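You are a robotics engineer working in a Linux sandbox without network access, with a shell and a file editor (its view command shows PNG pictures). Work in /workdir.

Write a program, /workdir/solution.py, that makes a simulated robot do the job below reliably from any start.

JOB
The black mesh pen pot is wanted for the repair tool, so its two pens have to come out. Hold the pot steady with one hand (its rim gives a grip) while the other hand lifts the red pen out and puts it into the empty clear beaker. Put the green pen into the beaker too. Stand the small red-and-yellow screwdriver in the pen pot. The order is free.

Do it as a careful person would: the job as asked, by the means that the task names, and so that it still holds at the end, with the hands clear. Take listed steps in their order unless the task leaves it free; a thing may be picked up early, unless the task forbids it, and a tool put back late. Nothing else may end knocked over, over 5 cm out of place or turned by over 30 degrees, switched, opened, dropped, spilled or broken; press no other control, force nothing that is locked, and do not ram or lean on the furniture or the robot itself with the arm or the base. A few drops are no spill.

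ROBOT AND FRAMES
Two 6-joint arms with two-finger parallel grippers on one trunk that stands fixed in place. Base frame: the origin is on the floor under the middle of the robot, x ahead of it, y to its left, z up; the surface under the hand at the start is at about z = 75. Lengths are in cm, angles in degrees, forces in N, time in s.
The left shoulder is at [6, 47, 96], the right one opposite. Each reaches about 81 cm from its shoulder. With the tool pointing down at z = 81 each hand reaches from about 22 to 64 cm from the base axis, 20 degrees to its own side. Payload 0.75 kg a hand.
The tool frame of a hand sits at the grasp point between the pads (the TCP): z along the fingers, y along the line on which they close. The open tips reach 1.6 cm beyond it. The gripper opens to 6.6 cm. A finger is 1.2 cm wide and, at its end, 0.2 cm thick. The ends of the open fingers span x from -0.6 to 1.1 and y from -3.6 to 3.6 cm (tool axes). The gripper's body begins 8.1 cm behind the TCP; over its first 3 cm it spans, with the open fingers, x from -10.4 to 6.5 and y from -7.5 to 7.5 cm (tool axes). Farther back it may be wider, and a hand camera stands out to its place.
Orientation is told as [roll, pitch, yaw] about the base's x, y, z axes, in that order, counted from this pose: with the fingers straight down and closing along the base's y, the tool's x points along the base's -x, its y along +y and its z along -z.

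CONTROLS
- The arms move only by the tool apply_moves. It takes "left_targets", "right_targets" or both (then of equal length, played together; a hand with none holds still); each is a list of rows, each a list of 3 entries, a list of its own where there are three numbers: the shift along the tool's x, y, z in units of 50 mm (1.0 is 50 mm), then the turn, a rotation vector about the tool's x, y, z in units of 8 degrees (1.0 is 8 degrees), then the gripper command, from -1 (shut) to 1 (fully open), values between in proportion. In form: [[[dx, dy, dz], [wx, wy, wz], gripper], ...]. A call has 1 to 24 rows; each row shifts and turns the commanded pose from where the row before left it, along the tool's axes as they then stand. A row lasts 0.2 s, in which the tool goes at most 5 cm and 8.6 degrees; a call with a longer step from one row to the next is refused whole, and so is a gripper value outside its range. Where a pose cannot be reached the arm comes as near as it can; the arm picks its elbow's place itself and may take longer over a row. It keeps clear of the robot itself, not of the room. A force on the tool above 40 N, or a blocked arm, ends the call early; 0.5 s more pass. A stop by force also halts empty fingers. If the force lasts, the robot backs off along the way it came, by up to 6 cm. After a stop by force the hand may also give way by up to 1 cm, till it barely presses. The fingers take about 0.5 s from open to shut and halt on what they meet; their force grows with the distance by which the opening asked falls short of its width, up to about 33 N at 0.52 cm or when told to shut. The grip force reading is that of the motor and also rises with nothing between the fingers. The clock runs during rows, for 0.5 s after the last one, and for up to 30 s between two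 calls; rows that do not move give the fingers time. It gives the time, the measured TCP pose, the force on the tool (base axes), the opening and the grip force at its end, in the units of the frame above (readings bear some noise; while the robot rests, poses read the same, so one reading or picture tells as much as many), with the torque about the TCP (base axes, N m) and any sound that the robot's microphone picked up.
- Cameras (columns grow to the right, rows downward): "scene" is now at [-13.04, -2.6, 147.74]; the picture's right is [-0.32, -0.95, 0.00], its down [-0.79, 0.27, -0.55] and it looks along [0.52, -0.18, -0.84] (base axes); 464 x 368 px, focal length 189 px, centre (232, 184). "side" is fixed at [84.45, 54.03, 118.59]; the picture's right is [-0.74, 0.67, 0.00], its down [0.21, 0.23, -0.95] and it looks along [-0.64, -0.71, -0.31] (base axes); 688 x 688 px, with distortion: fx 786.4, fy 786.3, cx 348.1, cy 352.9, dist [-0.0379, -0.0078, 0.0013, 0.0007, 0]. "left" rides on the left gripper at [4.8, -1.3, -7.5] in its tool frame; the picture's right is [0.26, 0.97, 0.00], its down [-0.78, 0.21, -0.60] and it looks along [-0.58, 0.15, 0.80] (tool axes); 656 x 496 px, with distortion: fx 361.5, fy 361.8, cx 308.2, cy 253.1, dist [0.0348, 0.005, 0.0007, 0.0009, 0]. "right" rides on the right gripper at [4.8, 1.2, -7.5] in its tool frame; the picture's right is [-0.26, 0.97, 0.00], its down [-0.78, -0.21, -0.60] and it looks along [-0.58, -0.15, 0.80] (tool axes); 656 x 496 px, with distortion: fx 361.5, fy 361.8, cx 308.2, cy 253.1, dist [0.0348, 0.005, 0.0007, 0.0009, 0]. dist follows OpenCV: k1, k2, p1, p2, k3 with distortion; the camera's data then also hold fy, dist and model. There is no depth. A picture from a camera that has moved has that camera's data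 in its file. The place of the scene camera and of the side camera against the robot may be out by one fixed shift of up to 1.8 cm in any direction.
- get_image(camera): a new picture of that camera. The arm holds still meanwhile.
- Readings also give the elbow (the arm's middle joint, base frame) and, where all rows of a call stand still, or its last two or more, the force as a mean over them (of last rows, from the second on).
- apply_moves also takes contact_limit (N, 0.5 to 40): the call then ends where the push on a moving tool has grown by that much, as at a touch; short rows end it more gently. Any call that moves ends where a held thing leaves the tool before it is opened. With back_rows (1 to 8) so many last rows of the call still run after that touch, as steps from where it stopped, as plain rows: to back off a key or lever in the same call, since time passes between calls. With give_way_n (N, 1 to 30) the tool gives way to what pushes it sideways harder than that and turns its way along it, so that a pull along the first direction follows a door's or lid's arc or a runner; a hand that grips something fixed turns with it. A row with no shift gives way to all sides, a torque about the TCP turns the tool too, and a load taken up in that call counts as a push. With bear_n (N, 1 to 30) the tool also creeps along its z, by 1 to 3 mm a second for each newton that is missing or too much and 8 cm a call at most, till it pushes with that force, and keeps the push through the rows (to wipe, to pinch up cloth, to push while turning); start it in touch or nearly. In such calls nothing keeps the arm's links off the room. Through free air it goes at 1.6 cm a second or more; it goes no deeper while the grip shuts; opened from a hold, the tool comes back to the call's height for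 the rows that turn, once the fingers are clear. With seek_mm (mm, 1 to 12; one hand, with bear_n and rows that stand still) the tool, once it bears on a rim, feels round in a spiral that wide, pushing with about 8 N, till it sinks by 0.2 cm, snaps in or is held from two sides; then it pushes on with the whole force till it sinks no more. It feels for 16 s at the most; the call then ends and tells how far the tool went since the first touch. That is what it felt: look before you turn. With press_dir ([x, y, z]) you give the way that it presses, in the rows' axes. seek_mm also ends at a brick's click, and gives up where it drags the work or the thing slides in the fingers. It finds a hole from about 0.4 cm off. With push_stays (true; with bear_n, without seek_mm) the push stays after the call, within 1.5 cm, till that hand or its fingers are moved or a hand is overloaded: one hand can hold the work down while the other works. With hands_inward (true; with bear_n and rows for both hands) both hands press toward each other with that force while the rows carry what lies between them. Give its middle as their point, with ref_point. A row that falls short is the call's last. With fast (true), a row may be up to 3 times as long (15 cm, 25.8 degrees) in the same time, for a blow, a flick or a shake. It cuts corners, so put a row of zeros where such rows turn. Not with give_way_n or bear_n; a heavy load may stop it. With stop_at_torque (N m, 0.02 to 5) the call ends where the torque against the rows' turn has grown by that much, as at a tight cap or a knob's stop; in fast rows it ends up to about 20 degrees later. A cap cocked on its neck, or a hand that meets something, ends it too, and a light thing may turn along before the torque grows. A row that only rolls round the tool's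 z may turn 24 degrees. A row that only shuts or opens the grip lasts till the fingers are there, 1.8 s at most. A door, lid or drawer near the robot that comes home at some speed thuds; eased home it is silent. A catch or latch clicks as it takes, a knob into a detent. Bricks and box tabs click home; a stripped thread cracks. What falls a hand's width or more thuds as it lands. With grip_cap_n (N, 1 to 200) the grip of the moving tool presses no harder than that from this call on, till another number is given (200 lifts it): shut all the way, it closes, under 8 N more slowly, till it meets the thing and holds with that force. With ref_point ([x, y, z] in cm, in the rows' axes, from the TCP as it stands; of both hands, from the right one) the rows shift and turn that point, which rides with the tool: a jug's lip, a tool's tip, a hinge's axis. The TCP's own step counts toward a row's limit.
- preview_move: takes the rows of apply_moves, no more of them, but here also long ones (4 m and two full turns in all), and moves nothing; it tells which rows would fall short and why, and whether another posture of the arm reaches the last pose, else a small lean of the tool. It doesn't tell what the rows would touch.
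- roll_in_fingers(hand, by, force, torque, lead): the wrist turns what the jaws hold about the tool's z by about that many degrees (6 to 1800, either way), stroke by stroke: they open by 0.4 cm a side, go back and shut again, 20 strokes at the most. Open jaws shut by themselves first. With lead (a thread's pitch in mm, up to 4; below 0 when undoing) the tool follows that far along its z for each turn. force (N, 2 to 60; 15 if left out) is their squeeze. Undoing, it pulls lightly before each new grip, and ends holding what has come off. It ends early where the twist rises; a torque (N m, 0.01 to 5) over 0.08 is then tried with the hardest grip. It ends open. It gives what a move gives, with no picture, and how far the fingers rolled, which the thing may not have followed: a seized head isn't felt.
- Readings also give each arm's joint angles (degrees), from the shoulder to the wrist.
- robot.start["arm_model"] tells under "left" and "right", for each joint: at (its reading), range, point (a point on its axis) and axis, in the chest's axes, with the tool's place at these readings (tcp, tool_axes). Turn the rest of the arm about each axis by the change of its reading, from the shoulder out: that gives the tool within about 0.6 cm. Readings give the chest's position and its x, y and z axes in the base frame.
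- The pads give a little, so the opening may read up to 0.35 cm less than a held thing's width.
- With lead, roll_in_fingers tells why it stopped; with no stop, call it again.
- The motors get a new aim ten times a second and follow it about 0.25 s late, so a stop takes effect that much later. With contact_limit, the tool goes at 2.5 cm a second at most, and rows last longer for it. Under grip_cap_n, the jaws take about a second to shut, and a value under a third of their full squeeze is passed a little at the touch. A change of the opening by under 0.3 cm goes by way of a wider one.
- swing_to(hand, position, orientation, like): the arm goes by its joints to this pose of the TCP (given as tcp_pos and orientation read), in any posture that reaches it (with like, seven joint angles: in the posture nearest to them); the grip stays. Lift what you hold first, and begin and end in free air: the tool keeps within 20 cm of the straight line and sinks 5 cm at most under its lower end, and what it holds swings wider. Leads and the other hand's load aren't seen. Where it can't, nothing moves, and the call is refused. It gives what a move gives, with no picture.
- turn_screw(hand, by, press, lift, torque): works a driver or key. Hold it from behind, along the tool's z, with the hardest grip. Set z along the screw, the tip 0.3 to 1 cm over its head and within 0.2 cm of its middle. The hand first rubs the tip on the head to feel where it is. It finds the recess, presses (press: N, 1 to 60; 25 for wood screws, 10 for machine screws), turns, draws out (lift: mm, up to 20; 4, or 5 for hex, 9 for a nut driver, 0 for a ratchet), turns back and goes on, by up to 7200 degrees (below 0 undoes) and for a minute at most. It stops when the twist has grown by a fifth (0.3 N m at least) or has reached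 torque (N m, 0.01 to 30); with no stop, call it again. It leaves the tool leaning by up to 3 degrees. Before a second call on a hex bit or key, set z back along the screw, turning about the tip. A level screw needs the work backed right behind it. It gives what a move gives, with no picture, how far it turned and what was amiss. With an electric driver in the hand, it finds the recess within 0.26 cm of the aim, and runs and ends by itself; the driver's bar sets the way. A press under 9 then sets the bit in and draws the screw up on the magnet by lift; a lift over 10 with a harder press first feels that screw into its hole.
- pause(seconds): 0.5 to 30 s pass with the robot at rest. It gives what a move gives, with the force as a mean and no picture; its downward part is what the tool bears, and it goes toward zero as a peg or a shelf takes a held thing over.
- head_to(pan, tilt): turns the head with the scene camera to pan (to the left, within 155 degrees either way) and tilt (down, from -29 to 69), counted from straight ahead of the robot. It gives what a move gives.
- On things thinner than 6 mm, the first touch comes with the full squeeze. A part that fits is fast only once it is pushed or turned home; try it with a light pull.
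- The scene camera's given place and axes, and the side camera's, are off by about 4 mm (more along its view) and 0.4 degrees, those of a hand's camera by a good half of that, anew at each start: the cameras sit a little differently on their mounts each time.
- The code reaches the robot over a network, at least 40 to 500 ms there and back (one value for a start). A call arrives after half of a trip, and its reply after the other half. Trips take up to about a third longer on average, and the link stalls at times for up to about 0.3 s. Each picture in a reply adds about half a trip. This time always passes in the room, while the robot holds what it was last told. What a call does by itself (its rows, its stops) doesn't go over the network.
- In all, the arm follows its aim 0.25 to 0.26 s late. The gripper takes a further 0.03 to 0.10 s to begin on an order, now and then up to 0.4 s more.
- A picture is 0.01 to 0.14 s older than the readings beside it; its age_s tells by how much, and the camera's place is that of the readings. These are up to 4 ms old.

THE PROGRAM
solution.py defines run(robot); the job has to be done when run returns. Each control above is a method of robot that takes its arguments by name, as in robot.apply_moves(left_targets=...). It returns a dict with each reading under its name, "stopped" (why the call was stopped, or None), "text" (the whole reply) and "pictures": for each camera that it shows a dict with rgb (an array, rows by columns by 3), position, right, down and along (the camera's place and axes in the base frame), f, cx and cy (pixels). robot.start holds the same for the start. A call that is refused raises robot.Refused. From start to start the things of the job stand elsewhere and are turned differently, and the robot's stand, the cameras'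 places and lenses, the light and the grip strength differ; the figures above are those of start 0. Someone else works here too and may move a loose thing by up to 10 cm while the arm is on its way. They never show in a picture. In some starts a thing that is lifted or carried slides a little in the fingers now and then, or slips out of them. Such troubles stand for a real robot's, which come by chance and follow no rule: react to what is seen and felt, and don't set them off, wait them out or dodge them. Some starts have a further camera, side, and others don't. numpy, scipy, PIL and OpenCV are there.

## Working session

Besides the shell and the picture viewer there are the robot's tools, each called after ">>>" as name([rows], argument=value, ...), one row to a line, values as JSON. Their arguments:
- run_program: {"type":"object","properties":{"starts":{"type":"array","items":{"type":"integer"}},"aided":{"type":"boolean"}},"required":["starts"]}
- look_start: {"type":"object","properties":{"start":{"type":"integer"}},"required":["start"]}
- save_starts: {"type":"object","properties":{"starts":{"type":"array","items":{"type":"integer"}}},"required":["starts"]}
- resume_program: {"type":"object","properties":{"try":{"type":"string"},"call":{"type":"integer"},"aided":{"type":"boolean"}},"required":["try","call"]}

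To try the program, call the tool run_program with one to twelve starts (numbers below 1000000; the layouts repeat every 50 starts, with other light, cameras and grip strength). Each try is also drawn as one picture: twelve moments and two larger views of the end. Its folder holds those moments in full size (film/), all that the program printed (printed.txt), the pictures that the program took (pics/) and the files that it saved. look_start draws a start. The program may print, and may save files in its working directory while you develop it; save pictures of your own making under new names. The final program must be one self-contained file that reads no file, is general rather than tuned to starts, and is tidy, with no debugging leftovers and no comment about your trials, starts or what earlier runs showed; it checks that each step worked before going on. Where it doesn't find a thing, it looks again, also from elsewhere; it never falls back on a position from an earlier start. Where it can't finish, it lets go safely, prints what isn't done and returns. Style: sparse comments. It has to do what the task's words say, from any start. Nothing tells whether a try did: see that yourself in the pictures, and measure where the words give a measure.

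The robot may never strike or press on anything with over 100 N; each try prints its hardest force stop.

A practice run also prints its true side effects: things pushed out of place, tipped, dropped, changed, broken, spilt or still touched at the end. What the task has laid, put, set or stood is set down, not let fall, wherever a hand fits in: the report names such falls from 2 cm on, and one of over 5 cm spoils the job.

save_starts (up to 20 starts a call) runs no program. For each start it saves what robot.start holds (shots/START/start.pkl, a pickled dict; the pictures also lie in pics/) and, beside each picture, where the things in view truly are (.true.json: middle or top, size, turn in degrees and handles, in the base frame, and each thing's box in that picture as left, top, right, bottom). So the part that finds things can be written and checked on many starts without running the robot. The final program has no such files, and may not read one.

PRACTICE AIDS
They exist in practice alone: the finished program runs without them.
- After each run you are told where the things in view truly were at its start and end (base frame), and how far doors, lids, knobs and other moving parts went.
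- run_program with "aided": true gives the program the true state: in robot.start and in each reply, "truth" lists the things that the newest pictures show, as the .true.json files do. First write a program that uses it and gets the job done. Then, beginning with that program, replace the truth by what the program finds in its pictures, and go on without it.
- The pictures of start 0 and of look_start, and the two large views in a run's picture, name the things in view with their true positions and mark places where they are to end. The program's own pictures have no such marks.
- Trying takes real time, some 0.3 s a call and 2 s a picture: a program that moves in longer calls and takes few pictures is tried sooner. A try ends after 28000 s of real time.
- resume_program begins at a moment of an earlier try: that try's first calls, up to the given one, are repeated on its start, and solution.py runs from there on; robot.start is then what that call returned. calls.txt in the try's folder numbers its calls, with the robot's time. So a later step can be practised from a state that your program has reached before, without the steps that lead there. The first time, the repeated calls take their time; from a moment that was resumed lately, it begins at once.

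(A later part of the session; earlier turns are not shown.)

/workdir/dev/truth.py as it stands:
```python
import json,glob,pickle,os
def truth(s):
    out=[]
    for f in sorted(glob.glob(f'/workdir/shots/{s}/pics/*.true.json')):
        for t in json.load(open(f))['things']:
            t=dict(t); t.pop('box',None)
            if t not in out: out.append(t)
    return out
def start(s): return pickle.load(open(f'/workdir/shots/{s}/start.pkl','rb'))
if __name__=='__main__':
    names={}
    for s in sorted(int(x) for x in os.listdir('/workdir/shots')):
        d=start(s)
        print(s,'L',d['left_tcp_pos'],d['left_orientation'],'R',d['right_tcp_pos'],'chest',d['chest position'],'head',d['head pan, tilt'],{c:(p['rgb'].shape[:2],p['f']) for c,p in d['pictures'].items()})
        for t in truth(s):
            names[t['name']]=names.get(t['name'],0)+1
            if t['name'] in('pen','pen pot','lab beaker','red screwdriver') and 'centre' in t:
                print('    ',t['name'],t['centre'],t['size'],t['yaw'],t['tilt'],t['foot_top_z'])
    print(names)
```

View /workdir/dev/m1.png

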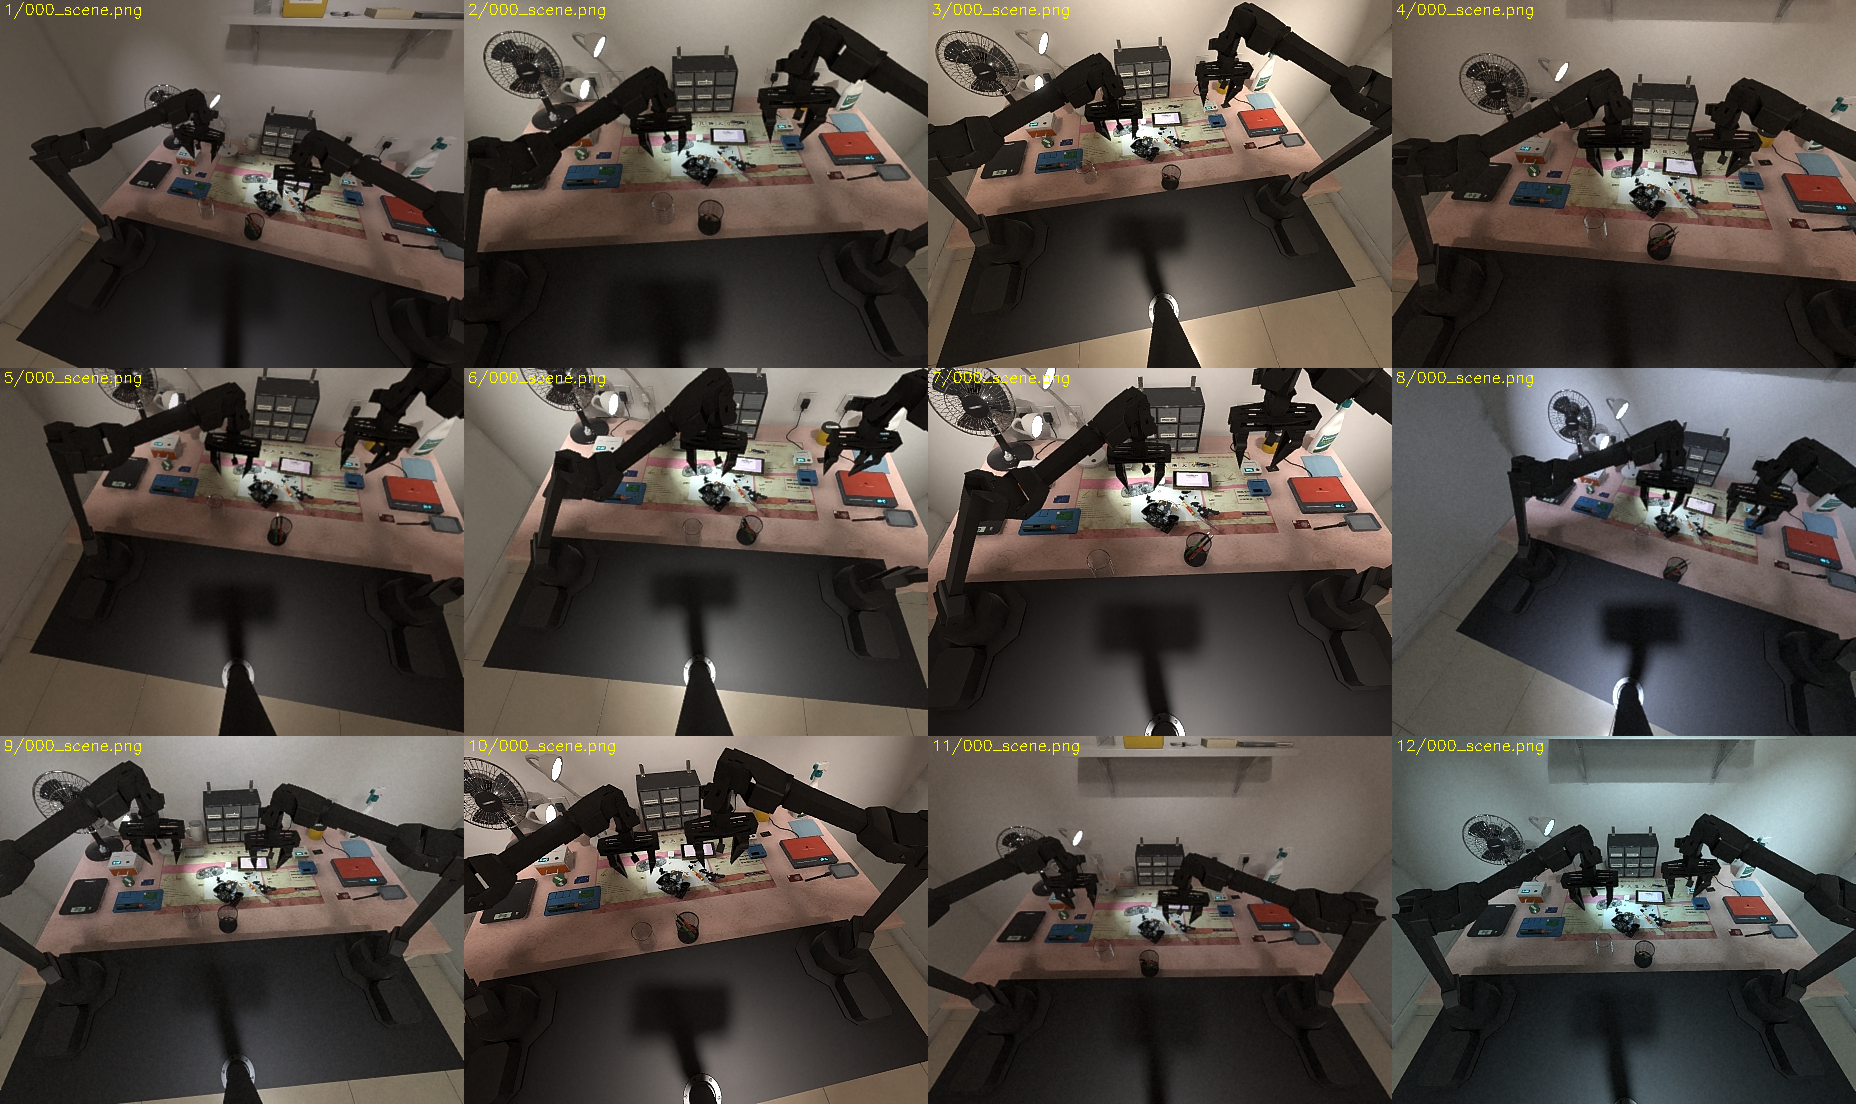

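View /workdir/dev/m2.png

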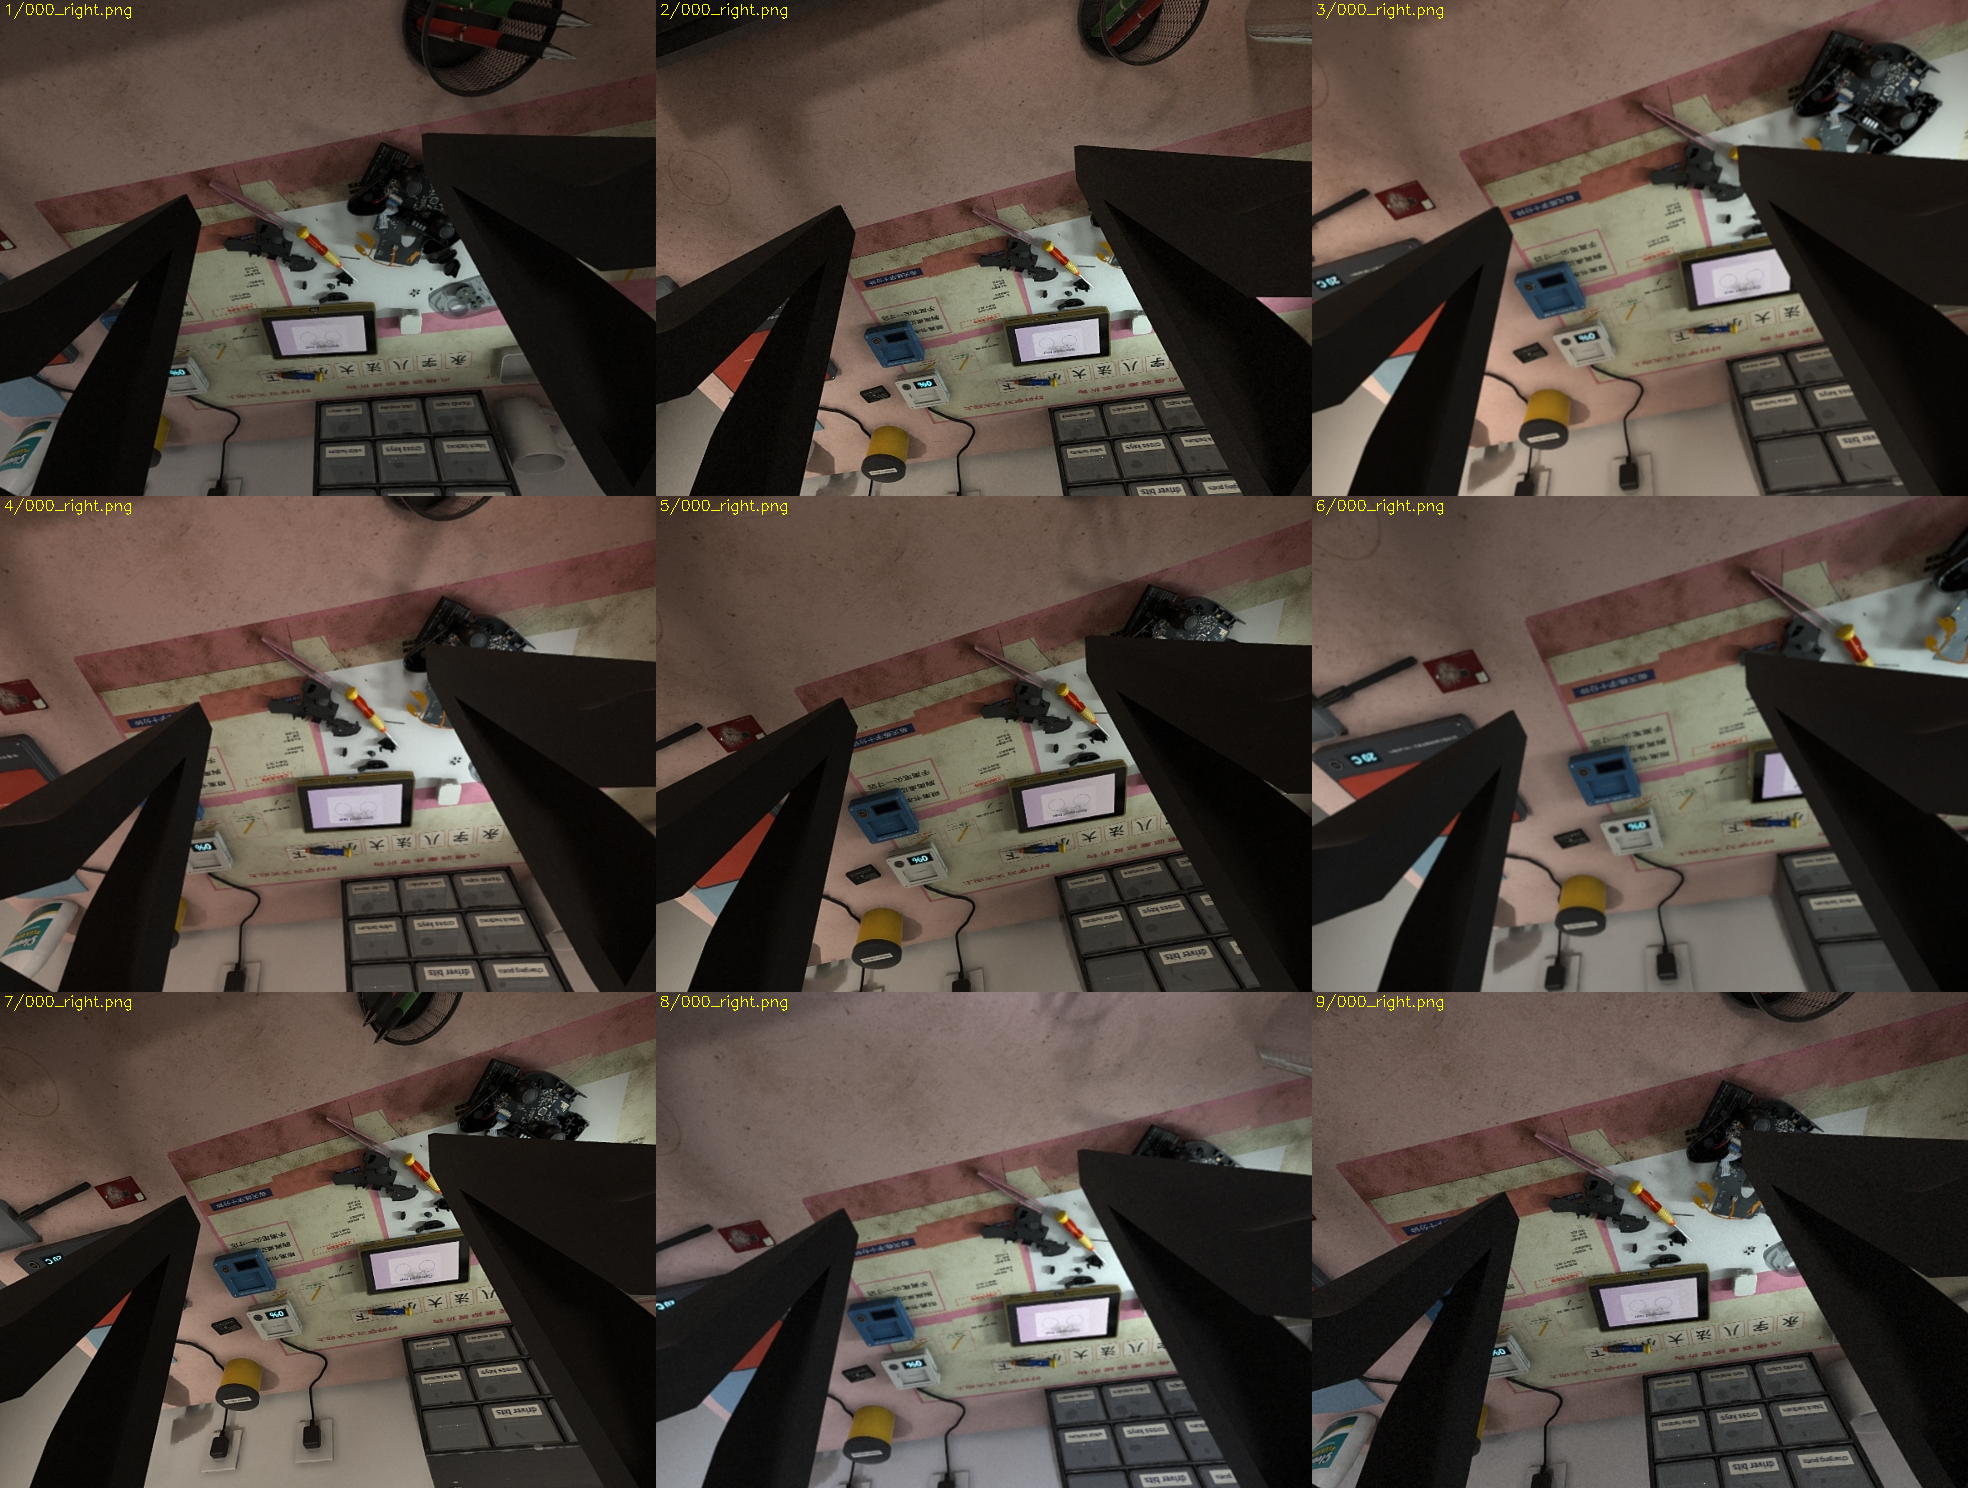

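View /workdir/dev/m3.png

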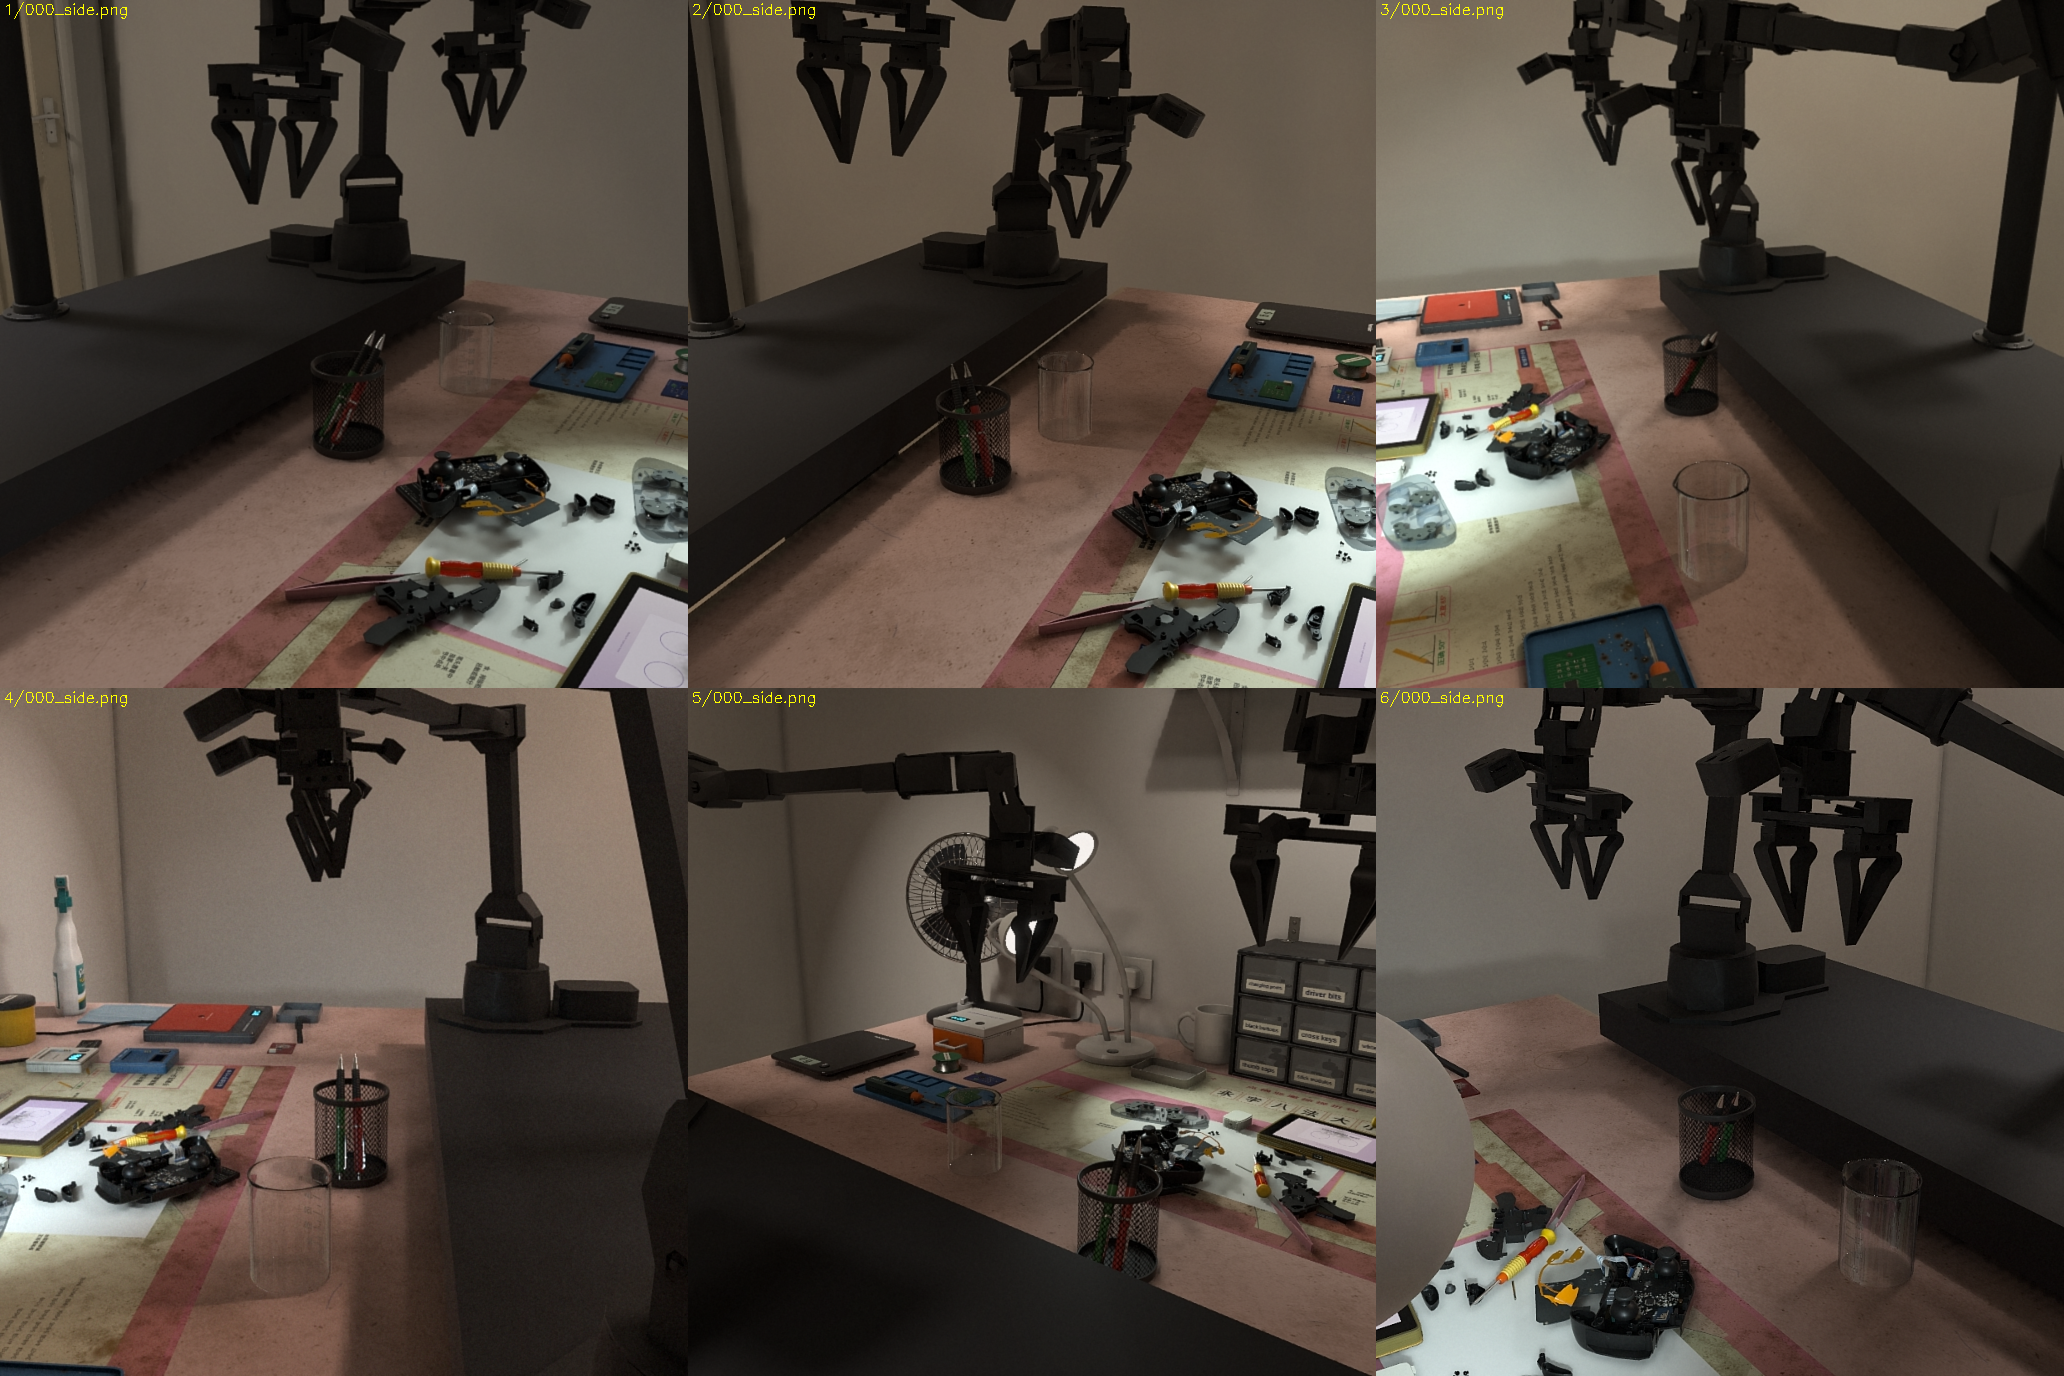

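```bash
cd /workdir && cat > solution.py <<'E'
import numpy as np, pickle, os, sys, time
from scipy.spatial.transform import Rotation as Rot
R0=np.diag([-1.,1,-1])
def pose(r,h):
    return np.array(r[h+'_tcp_pos'],float), Rot.from_euler('xyz',r[h+'_orientation'],degrees=True).as_matrix()@R0
def rows(p,R,p1,R1,g,step=3.0,ang=7.0):
    rv=Rot.from_matrix(R.T@R1).as_rotvec()
    n=max(1,int(np.ceil(max(np.linalg.norm(p1-p)/step,np.degrees(np.linalg.norm(rv))/ang))))
    out=[]
    for i in range(n):
        Ri=R@Rot.from_rotvec(rv*i/n).as_matrix()
        out.append([(Ri.T@(p1-p)/n/5).tolist(),(np.degrees(rv)/n/8).tolist(),g])
    return out
def run(robot):
    print(os.getcwd(), os.listdir('.'), sys.version, os.cpu_count(), os.path.exists('/workdir/dev'))
    print([a for a in dir(robot) if not a.startswith('_')])
    r=robot.start
    Z=[[0,0,0],[0,0,0],1]
    for i in range(3):
        t=time.time()
        r=robot.apply_moves(left_targets=[Z])
        print(time.time()-t, r['t'],r['left_tcp_pos'],r['left_orientation'],list(r['pictures']))
    print(r['text'])
    for d in ([0,0,1],[0,0,-1],[0,0,.1],[0,0,.1],[0,0,.1],[0,0,-.1],[0,0,-.1],[0,0,-.1],[-1,0,0],[1,0,0],[.04,0,0],[.04,0,0],[-.04,0,0],[-.04,0,0],[-.04,0,0],[-.04,0,0],[0,1,0],[0,-1,0],[0,0,0]):
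        r=robot.apply_moves(left_targets=[[d,[0,0,0],1]])
        print(d,r['t'],r['left_tcp_pos'],r['left_orientation'],r['left_ft_force'],r['left_joint angles'])
    r=robot.pause(seconds=1)
    print(r['text'])
    r=robot.preview_move(left_targets=[[[0,-4,0],[0,0,0],1]])
    print(r)
    r=robot.preview_move(left_targets=[[[-10,0,0],[0,0,0],1]])
    print(r)
    r=robot.preview_move(left_targets=[[[-1,0,0],[0,0,0],1]])
    print(r)
    for g in (0.5,0,-0.5,-1):
        r=robot.apply_moves(left_targets=[[[0,0,0],[0,0,0],g]],right_targets=[[[0,0,0],[0,0,0],g]])
        print(g,r['t'],r['left_finger_gap'],r['left_grasp_force'])
        t=time.time()
        r=robot.get_image(camera='left')
        print(time.time()-t,r['t'],list(r))
        r=robot.get_image(camera='right')
    r=robot.get_image(camera='side')
    print(r['text'])
E
```

```text
(no output)
```

>>> run_program(starts=[1], aided=true)

```text
start 1: the program crashed; ended at 22 s after 28 calls; force stops 0; side effects: none; picture: runs/003_start1/film.png
truly, at the start (base frame, cm): pen pot middle [29.0, 2.4, 79.9], turned 70.0 degrees; pen middle [30.1, 2.8, 81.4], turned 71.0 degrees; beaker top [33.0, 25.7, 75.4], turned 29.0 degrees; pen middle [28.3, 3.4, 81.4], turned 67.0 degrees; red screwdriver middle [53.1, -12.2, 75.7], turned -151.0 degrees; pen pot top [29.0, 2.4, 75.4], turned 70.0 degrees; lab beaker middle [32.8, 25.6, 79.7], turned 29.0 degrees; thumb stick middle [42.6, -2.0, 78.2], turned to -0.0 degrees (shut 0.0, open 20.0); ribbon cable middle [45.4, -4.3, 77.7], turned to 0.1 degrees (shut 0.0, open 50.0); worn battery pack middle [41.8, -4.4, 75.3], turned -34.0 degrees; ribbon loop middle [47.1, -5.3, 78.1], turned to -0.0 degrees (shut 0.0, open 50.0);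 flex contact pad middle [49.6, -7.7, 78.3], turned to 1.5 degrees (shut 0.0, open 50.0); thumb stick middle [48.7, 1.1, 78.3], turned to -0.0 degrees (shut 0.0, open 20.0); pair of tweezers middle [43.2, -19.9, 75.5], turned -134.0 degrees; opened gamepad middle [46.6, -1.7, 76.6], turned -90.0 degrees; tweezer leg middle [42.8, -21.1, 75.5], turned to -0.0 degrees (shut 0.0, open 4.0)
truly, at the end (base frame, cm): pen pot middle [29.0, 2.4, 79.9], turned 70.0 degrees; pen middle [30.1, 2.8, 81.4], turned 71.0 degrees; beaker top [33.0, 25.7, 75.4], turned 29.0 degrees; pen middle [28.3, 3.4, 81.4], turned 67.0 degrees; red screwdriver middle [53.1, -12.2, 75.7], turned -151.0 degrees; pen pot top [29.0, 2.4, 75.4], turned 70.0 degrees; lab beaker middle [32.8, 25.6, 79.7], turned 29.0 degrees; thumb stick middle [42.6, -2.0, 78.2], turned to -0.0 degrees (shut 0.0, open 20.0); ribbon cable middle [45.4, -4.3, 77.7], turned to 0.1 degrees (shut 0.0, open 50.0); worn battery pack middle [41.8, -4.4, 75.3], turned -34.0 degrees; ribbon loop middle [47.1, -5.3, 78.1], turned to -0.0 degrees (shut 0.0, open 50.0); flex contact pad middle [49.6, -7.7, 78.3], turned to 1.5 degrees (shut 0.0, open 50.0); thumb stick middle [48.7, 1.1, 78.3], turned to -0.0 degrees (shut 0.0, open 20.0); pair of tweezers middle [43.2, -19.9, 75.5], turned -134.0 degrees; opened gamepad middle [46.6, -1.7, 76.6], turned -90.0 degrees; tweezer leg middle [42.8, -21.1, 75.5], turned to -0.0 degrees (shut 0.0, open 4.0)
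truly, parts that move: thumb stick turns from 0 (shut) to 20 (open) degrees: -0 at the start, -0 to -0 on the way, -0 at the end; ribbon cable turns from 0 (shut) to 50 (open) degrees: 0.1 at the start, 0.1 to 0.1 on the way, 0.1 at the end; ribbon loop turns from 0 (shut) to 50 (open) degrees: -0 at the start, -0 to -0 on the way, -0 at the end; flex contact pad turns from 0 (shut) to 50 (open) degrees: 1.5 at the start, 1.5 to 1.5 on the way, 1.5 at the end; thumb stick turns from 0 (shut) to 20 (open) degrees: -0 at the start, -0 to -0 on the way, -0 at the end; tweezer leg turns from 0 (shut) to 4 (open) degrees: -0 at the start, -0 to -0 on the way, -0 at the end; iron's power key slides from 0 (shut) to 2 (open) mm: -0 at the start, -0 to -0 on the way, -0 at the end
ntre': [30.1, 2.8, 81.4], 'size': [14.2, 1.2, 1.0], 'yaw': 71.0, 'tilt': 57, 'foot_top_z': [75.2, 87.7]}, {'name': 'beaker', 'top': [33.0, 25.7, 75.4], 'size': [4.7, 4.7], 'yaw': 29.0}, {'name': 'pen', 'centre': [28.3, 3.4, 81.4], 'size': [14.2, 1.2, 1.0], 'yaw': 67.0, 'tilt': 57, 'foot_top_z': [75.2, 87.7]}, {'name': 'red screwdriver', 'centre': [53.1, -12.2, 75.7], 'size': [10.7, 1.3, 1.4], 'yaw': -151.0, 'tilt': 1, 'foot_top_z': [74.9, 76.4]}, {'name': 'pen pot', 'top': [29.0, 2.4, 75.4], 'size': [5.5, 5.5], 'yaw': 70.0}, {'name': 'lab beaker', 'centre': [32.8, 25.6, 79.7], 'size': [7.5, 7.1, 9.5], 'yaw': 29.0, 'tilt': 0, 'foot_top_z': [75.0, 84.5]}, {'name': 'thumb stick', 'centre': [42.6, -2.0, 78.2], 'moves': 'turns', 'axis': [0.6, 0.8, 0.01], 'pivot': [42.6, -2.1, 77.7], 'now': -0.0, 'shut_open': [0.0, 20.0]}, {'name': 'ribbon cable', 'centre': [45.4, -4.3, 77.7], 'moves': 'turns', 'axis': [0.6, 0.8, 0.01], 'pivot': [45.0, -3.8, 77.0], 'now': 0.1, 'shut_open': [0.0, 50.0]}, {'name': 'worn battery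 pack', 'centre': [41.8, -4.4, 75.3], 'size': [5.3, 3.5, 0.7], 'yaw': -34.0, 'tilt': 0, 'foot_top_z': [75.0, 75.7]}, {'name': 'ribbon loop', 'centre': [47.1, -5.3, 78.1], 'moves': 'turns', 'axis': [-0.2, -0.98, -0.01], 'pivot': [45.9, -5.2, 78.0], 'now': -0.0, 'shut_open': [0.0, 50.0]}, {'name': 'flex contact pad', 'centre': [49.6, -7.7, 78.3], 'moves': 'turns', 'axis': [0.86, -0.51, 0.0], 'pivot': [52.6, -6.2, 78.3], 'now': 1.5, 'shut_open': [0.0, 50.0]}, {'name': 'thumb stick', 'centre': [48.7, 1.1, 78.3], 'moves': 'turns', 'axis': [0.6, 0.8, 0.01], 'pivot': [48.7, 1.1, 77.7], 'now': -0.0, 'shut_open': [0.0, 20.0]}, {'name': 'pair of tweezers', 'centre': [43.2, -19.9, 75.5], 'size': [11.4, 0.3, 1.0], 'yaw': -134.0, 'tilt': 0, 'foot_top_z': [75.0, 76.0]}, {'name': 'opened gamepad', 'centre': [46.6, -1.7, 76.6], 'size': [14.7, 12.1, 3.1], 'yaw': -90.0, 'tilt': 0, 'foot_top_z': [74.9, 78.2]}, {'name': 'tweezer leg', 'centre': [42.8, -21.1, 75.5], 'moves': 'turns', 'axis': [0.0, 0.0, 1.0], 'pivot': [39.3, -24.1, 75.5], 'now': -0.0, 'shut_open': [0.0, 4.0]}], 'pictures': {}}
0.5 22.1 4.99 0.0
Traceback (most recent call last):
  File "solution.py", line 40, in run
    print(time.time()-t,r['t'],list(r))
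                        ~^^^^^
KeyError: 't'
```

```bash
cd /workdir && ls -R runs/003_start1 | head -40; cut -c1-420 runs/003_start1/printed.txt; head -5 runs/003_start1/calls.txt | cut -c1-300
```

```text
runs/003_start1:
calls.txt
film
film.png
pics
printed.txt
solution.py

runs/003_start1/film:
00_0s.png
01_0s.png
02_5s.png
03_5s.png
04_10s.png
05_10s.png
06_16s.png
07_16s.png
08_21s.png
09_21s.png
10_22s.png
11_22s.png

runs/003_start1/pics:
000_left.json
000_left.png
000_right.json
000_right.png
000_scene.json
000_scene.png
000_side.json
000_side.png
032_left.json
032_left.png
/workdir/runs/003_start1 ['.link', 'solution.py', 'printed.txt', 'pics'] 3.13.15 (main, Aug  5 2026, 12:25:43) [GCC 15.3.0] 2 True
['Refused', 'start']
1.3822953701019287 0.8 [34.36, 23.91, 109.73] [0.3, 0.4, -0.1] []
0.7389004230499268 1.7 [34.37, 23.91, 109.72] [0.3, 0.4, -0.1] []
1.0221412181854248 2.6 [34.37, 23.92, 109.72] [0.3, 0.5, -0.1] []
t: 2.6
left_tcp_pos: [34.37, 23.92, 109.72]
left_orientation: [0.3, 0.5, -0.1]
left_ft_force: [1.9, -1.5, 1.9]
left_mean force: [1.79, -1.84, 2.49]
left_moment: [0.2, 0.12, 0.05]
left_finger_gap: 6.6
left_grasp_force: 0.1
left_joint angles: [39.1, 2.0, 0.0, 80.5, 0.1, 98.1, 39.0]
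left_elbow: [11.41, 42.6, 125.79]
right_tcp_pos: [27.91, -7.98, 105.44]
right_orientation: [-0.6, 0.3, 0.1]
right_ft_force: [1.2, 1.2, 1.9]
right_mean force: [0.64, 1.2, 1.56]
right_moment: [-0.23, 0.17, -0.04]
right_finger_gap: 6.6
right_grasp_force: 0.0
right_joint angles: [60.7, 18.4, 0.0, 66.2, 0.0, 96.1, 60.5]
right_elbow: [13.41, -33.79, 122.58]
left joints allow a turn about the tool's z of: [210.0, -130.0]
chest position: [0.01, -0.0, 95.99]
chest axes: [[1.0, 0.0, 0.0], [0.0, 1.0, 0.0], [0.0, 0.0, 1.0]]
head pan, tilt: [14.5, 46.7]
[0, 0, 1] 3.4 [34.37, 23.91, 104.59] [0.7, 0.9, -0.1] [10.4, -8.3, 4.8] [39.1, 2.0, 0.0, 90.3, 0.1, 88.9, 39.0]
[0, 0, -1] 4.3 [34.24, 24.02, 109.07] [0.7, 0.9, -0.1] [-3.1, 3.3, -7.5] [39.1, 2.0, 0.0, 81.8, 0.1, 97.4, 39.0]
[0, 0, 0.1] 5.1 [34.37, 23.93, 109.23] [0.4, 0.6, -0.1] [6.9, -6.7, 8.9] [39.1, 2.0, 0.0, 81.4, 0.1, 97.3, 39.0]
[0, 0, 0.1] 6.0 [34.4, 23.9, 108.7] [0.4, 0.6, -0.1] [7.7, -6.6, 7.5] [39.1, 2.0, 0.0, 82.5, 0.1, 96.3, 39.0]
[0, 0, 0.1] 6.8 [34.42, 23.87, 108.18] [0.4, 0.6, -0.1] [9.4, -7.2, 7.6] [39.1, 2.0, 0.0, 83.4, 0.1, 95.3, 39.0]
[0, 0, -0.1] 7.7 [34.32, 23.97, 108.2] [0.6, 0.9, -0.1] [-4.4, 5.1, -8.3] [39.1, 2.0, 0.0, 83.4, 0.1, 95.7, 39.0]
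[0, 0, -0.1] 8.6 [34.31, 23.95, 108.81] [0.5, 0.7, -0.1] [-6.1, 5.0, -9.0] [39.1, 2.0, 0.0, 82.3, 0.1, 96.7, 39.0]
[0, 0, -0.1] 9.4 [34.23, 23.96, 109.39] [0.6, 0.7, -0.1] [-6.2, 5.8, -9.6] [39.2, 2.0, 0.0, 81.2, 0.0, 97.8, 39.0]
[-1, 0, 0] 10.3 [39.0, 23.92, 109.85] [0.1, 0.1, -0.1] [-12.0, 9.5, -9.6] [35.0, 9.4, 0.0, 70.6, 0.0, 100.2, 34.9]
[1, 0, 0] 11.2 [34.85, 23.7, 109.11] [1.1, 1.2, -0.1] [13.2, -9.7, 8.1] [39.0, 3.6, 0.0, 79.7, -0.1, 98.3, 38.8]
[0.04, 0, 0] 12.1 [34.48, 23.74, 109.01] [1.1, 1.3, -0.2] [15.3, -10.5, 8.2] [39.3, 3.0, 0.0, 80.6, -0.1, 98.1, 39.0]
[0.04, 0, 0] 12.9 [34.25, 23.73, 109.02] [1.1, 1.3, -0.1] [14.4, -12.1, 7.8] [39.5, 2.7, 0.0, 80.9, -0.1, 98.1, 39.3]
[-0.04, 0, 0] 13.8 [34.24, 23.74, 109.02] [1.1, 1.2, -0.1] [6.2, -4.4, 0.6] [39.5, 2.7, 0.0, 81.0, -0.1, 98.0, 39.3]
[-0.04, 0, 0] 14.6 [34.3, 23.8, 109.04] [1.1, 1.2, 0.0] [-0.7, -0.3, -4.4] [39.4, 2.7, 0.0, 81.0, -0.1, 98.0, 39.3]
[-0.04, 0, 0] 15.5 [34.44, 23.86, 109.18] [0.9, 1.0, 0.0] [-3.9, 2.6, -8.2] [39.2, 2.7, 0.0, 80.7, -0.1, 98.0, 39.1]
[-0.04, 0, 0] 16.4 [34.64, 23.85, 109.48] [0.6, 0.6, 0.0] [-7.8, 5.5, -9.4] [39.0, 2.7, 0.0, 80.1, -0.1, 98.1, 38.9]
[0, 1, 0] 17.2 [34.89, 28.4, 109.3] [0.9, 1.2, -0.1] [13.1, -8.7, 7.3] [32.8, -1.7, 0.0, 85.7, 0.0, 97.5, 32.7]
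[0, -1, 0] 18.1 [34.5, 24.28, 110.01] [0.2, 0.0, -0.1] [-10.3, 9.2, -9.6] [38.6, 1.6, 0.0, 80.4, -0.1, 98.2, 38.5]
[0, 0, 0] 19.0 [34.51, 24.07, 110.01] [0.2, 0.0, -0.2] [-10.5, 10.3, -8.7] [38.9, 1.9, 0.0, 80.1, -0.1, 98.2, 38.6]
t: 20.6
left_tcp_pos: [34.52, 24.05, 110.03]
left_orientation: [0.1, 0.0, -0.2]
left_ft_force: [-9.9, 8.9, -7.5]
left_mean force: [-10.06, 9.13, -8.4]
left_moment: [-0.17, -0.14, 0.0]
left_finger_gap: 6.6
left_grasp_force: 0.1
left_joint angles: [38.9, 1.9, 0.0, 80.0, -0.1, 98.2, 38.6]
left_elbow: [11.4, 42.6, 125.8]
right_tcp_pos: [27.92, -7.97, 105.42]
right_orientation: [-0.6, 0.3, 0.1]
right_ft_force: [0.3, 0.1, 1.2]
right_mean force: [0.14, 0.56, 0.31]
right_moment: [-0.07, 0.04, -0.02]
right_finger_gap: 6.6
right_grasp_force: 0.1
right_joint angles: [60.7, 18.4, 0.0, 66.3, 0.0, 96.0, 60.5]
right_elbow: [13.41, -33.79, 122.58]
chest position: [0.01, -0.0, 95.99]
chest axes: [[1.0, 0.0, 0.0], [0.0, 1.0, 0.0], [0.0, 0.0, 1.0]]
head pan, tilt: [14.5, 46.7]
{'stopped': None, 'text': 'left hand would fall short: row 1 (row 1: joint 5 at its end (1 is at the shoulder); short by 2.0 cm and 0.0 degrees; no clear posture reaches the last pose from here; it does with the tool turned by [-30.0, 0.0, 0.0] degrees about the base axes)', 'left hand would fall short': 'row 1 (row 1: joint 5 at its end (1 is at the shoulder); short by 2.0 cm and 0.0 degrees; no clear posture reache
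{'stopped': None, 'text': 'left hand would fall short: row 1 (row 1: the arm is stretched; short by 34.3 cm and 0.0 degrees; no clear posture reaches the last pose from here)', 'left hand would fall short': 'row 1 (row 1: the arm is stretched; short by 34.3 cm and 0.0 degrees; no clear posture reaches the last pose from here)', 'truth': [{'name': 'pen pot', 'centre': [29.0, 2.4, 79.9], 'size': [8.0, 8.0, 9.8], 'yaw':
{'stopped': None, 'text': 'every row is in reach', 'every row is in reach': '', 'truth': [{'name': 'pen pot', 'centre': [29.0, 2.4, 79.9], 'size': [8.0, 8.0, 9.8], 'yaw': 70.0, 'tilt': 0, 'foot_top_z': [75.0, 84.8]}, {'name': 'pen', 'centre': [30.1, 2.8, 81.4], 'size': [14.2, 1.2, 1.0], 'yaw': 71.0, 'tilt': 57, 'foot_top_z': [75.2, 87.7]}, {'name': 'beaker', 'top': [33.0, 25.7, 75.4], 'size': [4.7, 4.7], 'yaw': 29.0}
0.5 22.1 4.99 0.0
Traceback (most recent call last):
  File "solution.py", line 40, in run
    print(time.time()-t,r['t'],list(r))
                        ~^^^^^
KeyError: 't'
1 0.8 s apply_moves
2 1.7 s apply_moves
3 2.6 s apply_moves
4 3.4 s apply_moves
5 4.3 s apply_moves
```

```bash
cd /workdir && cat > dev/k0.py <<'E'
import numpy as np,sys
sys.path.insert(0,'/workdir/dev')
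from truth import *
from scipy.spatial.transform import Rotation as Rot
from scipy.optimize import least_squares
np.set_printoptions(precision=3,suppress=True,linewidth=160)
def fk(m,q):
    R=np.eye(3);t=np.zeros(3);P=[];A=[]
    for a,p,q0,qi in zip(m['axis'],m['point'],m['at'],q):
        a=np.array(a);p=np.array(p)
        P.append(R@p+t);A.append(R@a)
        Ri=Rot.from_rotvec(a*np.radians(qi-q0)).as_matrix()
        t=R@(p-Ri@p)+t;R=R@Ri
    return np.array(P),np.array(A),R@m['tcp']+t,R@np.array(m['tool_axes']).T
for s in (0,1):
  for h in ('left','right'):
    m=start(s)['arm_model'][h]
    P,A,p,R=fk(m,np.zeros(7))
    print(h);print(np.hstack([P,A]));print(p);print(R)
m=start(1)['arm_model']['left']
for tgt in ([34.4,4,13.7],[35.1,4.4,7],[27.8,8.13,13.72],[28.99,-1.74,7.06],[28.98,1.64,11.43]):
  def res(q):
    _,_,p,R=fk(m,q);return np.r_[p-tgt,50*Rot.from_matrix(R@np.diag([-1,1,-1])).as_rotvec()]
  print(least_squares(res,m['at']).x)
print(np.array([start(s)['left_joint angles'][5] for s in range(40)]))
E
python3 dev/k0.py
```

```text
left
[[ 6.    47.    -4.81   0.     0.    -1.   ]
 [ 6.    47.     0.    -0.     1.     0.   ]
 [ 6.    47.     0.     0.     0.     0.   ]
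 [11.951 47.006 30.003 -0.     1.     0.   ]
 [11.948 46.998 50.006  0.     0.    -1.   ]
 [11.951 47.001 60.006 -0.     1.    -0.   ]
 [11.958 47.001 70.477  0.    -0.    -1.   ]]
[11.95  46.998 79.978]
[[ 1.     0.001 -0.001]
 [-0.001  1.     0.   ]
 [ 0.001 -0.     1.   ]]
right
[[  6.    -47.     -4.8     0.      0.      1.   ]
 [  6.    -47.      0.      0.      1.      0.   ]
 [  6.    -47.      0.      0.      0.      0.   ]
 [ 11.953 -46.995  30.006   0.      1.     -0.   ]
 [ 11.958 -47.002  50.007  -0.      0.      1.   ]
 [ 11.958 -47.     59.999  -0.      1.     -0.   ]
 [ 11.953 -47.002  70.469  -0.      0.      1.   ]]
[ 11.945 -47.     79.97 ]
[[ 1.    -0.001 -0.001]
 [ 0.001  1.     0.   ]
 [ 0.001 -0.     1.   ]]
left
[[ 6.    47.    -4.8    0.     0.    -1.   ]
 [ 6.    47.    -0.     0.     1.     0.   ]
 [ 6.    47.    -0.     0.     0.     0.   ]
 [11.957 47.003 30.     0.     1.    -0.   ]
 [11.96  47.    50.002  0.    -0.    -1.   ]
 [11.951 47.    59.998 -0.     1.    -0.   ]
 [11.952 47.    70.479  0.    -0.    -1.   ]]
[11.94  46.997 79.979]
[[ 1.     0.001 -0.001]
 [-0.001  1.     0.   ]
 [ 0.001 -0.     1.   ]]
right
[[  6.    -47.     -4.81    0.      0.      1.   ]
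 [  6.    -47.      0.     -0.      1.      0.   ]
 [  6.    -47.      0.      0.      0.      0.   ]
 [ 11.955 -47.001  30.001  -0.      1.     -0.   ]
 [ 11.957 -47.005  50.      0.     -0.      1.   ]
 [ 11.958 -47.003  59.997  -0.      1.      0.   ]
 [ 11.955 -47.002  70.468   0.     -0.      1.   ]]
[ 11.952 -46.999  79.969]
[[ 1.    -0.001 -0.001]
 [ 0.001  1.    -0.   ]
 [ 0.001  0.     1.   ]]
[ 56.549  45.54   -0.     11.241   0.047 122.905  56.527]
[ 55.656  35.267   0.     43.345   0.041 101.412  55.617]
[ 60.706  19.166  -0.     56.719   0.044 104.136  60.67 ]
[ 64.74   46.578   0.     22.436   0.047 111.004  64.709]
[ 63.125  37.751   0.     30.049   0.046 112.219  63.095]
[ 98.4  98.1 102.8  99.1 106.4  93.7 114.2 106.2 104.9 101.8  96.   93.7 105.3  96.1 103.1  89.8 100.6 113.6  96.4  88.3 114.   86.8  92.6 113.2 101.5 105.7
 101.  102.8  96.2 108.9 108.7 101.3  97.   93.  106.2 100.1 112.6  89.8  98.9 102.5]
```

```bash
cd /workdir && cat > dev/lib0.py <<'E'
import numpy as np, pickle, cv2
from scipy.spatial.transform import Rotation as Rot
DOWN=np.diag([-1.,1,-1]); UP=np.array([0,0,1.])
def unit(v): 
    v=np.asarray(v,float); return v/np.linalg.norm(v,axis=-1,keepdims=True)
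def pose(r,h):
    return np.array(r[h+'_tcp_pos'],float), Rot.from_euler('xyz',r[h+'_orientation'],degrees=True).as_matrix()@DOWN
def rows(p,R,p1,R1,g,step=3.0,ang=7.0,n=None):
    rv=Rot.from_matrix(R.T@R1).as_rotvec()
    n=n or max(1,int(np.ceil(max(np.linalg.norm(p1-p)/step,np.degrees(np.linalg.norm(rv))/ang))))
    out=[]
    for i in range(n):
        Ri=R@Rot.from_rotvec(rv*i/n).as_matrix()
        out.append([(Ri.T@(p1-p)/n/5).tolist(),(np.degrees(rv)/n/8).tolist(),g])
    return out
def frame(z,x):
    z=unit(z); y=unit(np.cross(z,x)); return np.stack([np.cross(y,z),y,z],-1)
def rpy(*a): return Rot.from_euler('xyz',a,degrees=True).as_matrix()@DOWN
class Dev:
    def __init__(s,robot):
        s.robot=robot; s.r=robot.start; s.cmd={h:pose(s.r,h) for h in('left','right')}; s.g={'left':1,'right':1}; s.log=[]
    def go(s,h,p,R,g=None,**k):
        if g is not None: s.g[h]=g
        p=np.array(p,float)
        rs=rows(*s.cmd[h],p,R,s.g[h],**k)+[[[0,0,0],[0,0,0],s.g[h]]]*2
        for i in range(0,len(rs),24):
            s.r=s.robot.apply_moves(**{h+'_targets':rs[i:i+24]})
            if s.r['stopped']: print('STOP',s.r['stopped'])
        s.cmd[h]=(p,R)
        pm,Rm=pose(s.r,h)
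        print(h,p.round(1),'err',(pm-p).round(2),np.degrees(Rot.from_matrix(Rm@R.T).as_rotvec()).round(1),s.r[h+'_joint angles'],[l for l in s.r['text'].split('\n') if 'short' in l])
    def snap(s,c,tag=''):
        o=s.robot.get_image(camera=c)
        s.log.append(dict(cam=c,tag=tag,pic=o['pictures'][c],r={k:v for k,v in s.r.items() if k!='pictures'},truth=o.get('truth')))
        return o['pictures'][c]
    def save(s): pickle.dump(s.log,open('log.pkl','wb'))
CAM={'left':(np.array([4.8,-1.3,-7.5]),unit([-.58,.15,.8])),'right':(np.array([4.8,1.2,-7.5]),unit([-.58,-.15,.8]))}
def project(pic,P):
    A=np.stack([pic['right'],pic['down'],pic['along']]); X=(np.asarray(P,float)-pic['position'])@A.T
    K=np.array([[pic['f'],0,pic['cx']],[0,pic.get('fy',pic['f']),pic['cy']],[0,0,1]])
    return cv2.projectPoints(X.reshape(-1,3),np.zeros(3),np.zeros(3),K,np.array(pic.get('dist',np.zeros(5)),float))[0].reshape(X.shape[:-1]+(2,))
E
cat > solution.py <<'E'
import sys; sys.path.insert(0,'/workdir/dev')
from lib0 import *
def run(robot):
    d=Dev(robot); T=robot.start['truth']
    get=lambda n:[t for t in T if t['name']==n and 'centre' in t][0]
    sc=robot.start['pictures']['side']; print(sc['position'],sc['along'])
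    a=sc['along']; p=sc['position']+a*62; p[2]=97; print(p)
    ah=unit([a[0],a[1],0]); side=np.cross(UP,ah)
    v=unit(p+[0,0,8]-sc['position']); zz=unit(-UP+v*v[2])
    for x in (v,np.cross(zz,v),):
        R=frame(zz,x)
        d.go('right',p,R,1); d.snap('side','geo')
        d.go('right',p,R,-1); d.snap('side','geo')
    d.go('right',[36,-25,100],DOWN,1)
    for g in (1,0.3,-0.2,-0.6,-1):
        d.go('right',[36,-25,100],DOWN,g); d.snap('right','fing')
    sd=np.array(get('red screwdriver')['centre'])
    R=rpy(0,-35,29)
    for k in (14,8,4):
        d.go('right',sd-R[:,2]*k,R,0); d.snap('right','sd')
    d.go('right',[30,-30,100],DOWN,1)
    pot=np.array(get('pen pot')['centre']); pot[2]=84.8
    yaw=np.radians(get('pen pot')['yaw']); e=np.array([np.cos(yaw),np.sin(yaw),0])
    R=rpy(0,-40,-65)
    for k in (18,12,8,5):
        d.go('left',pot+e*3.5+[0,0,1]-R[:,2]*k,R,1 if k>10 else 0); d.snap('left','pot')
    d.snap('side')
    bk=np.array(get('lab beaker')['centre']); bk[2]=84.5
    d.go('left',pot+[0,10,20],R,1)
    R=rpy(0,0,-30)
    for k in (20,12,6):
        d.go('left',bk-R[:,2]*k,R,1); d.snap('left','bk')
    d.save()
E
```

```text
(no output)
```

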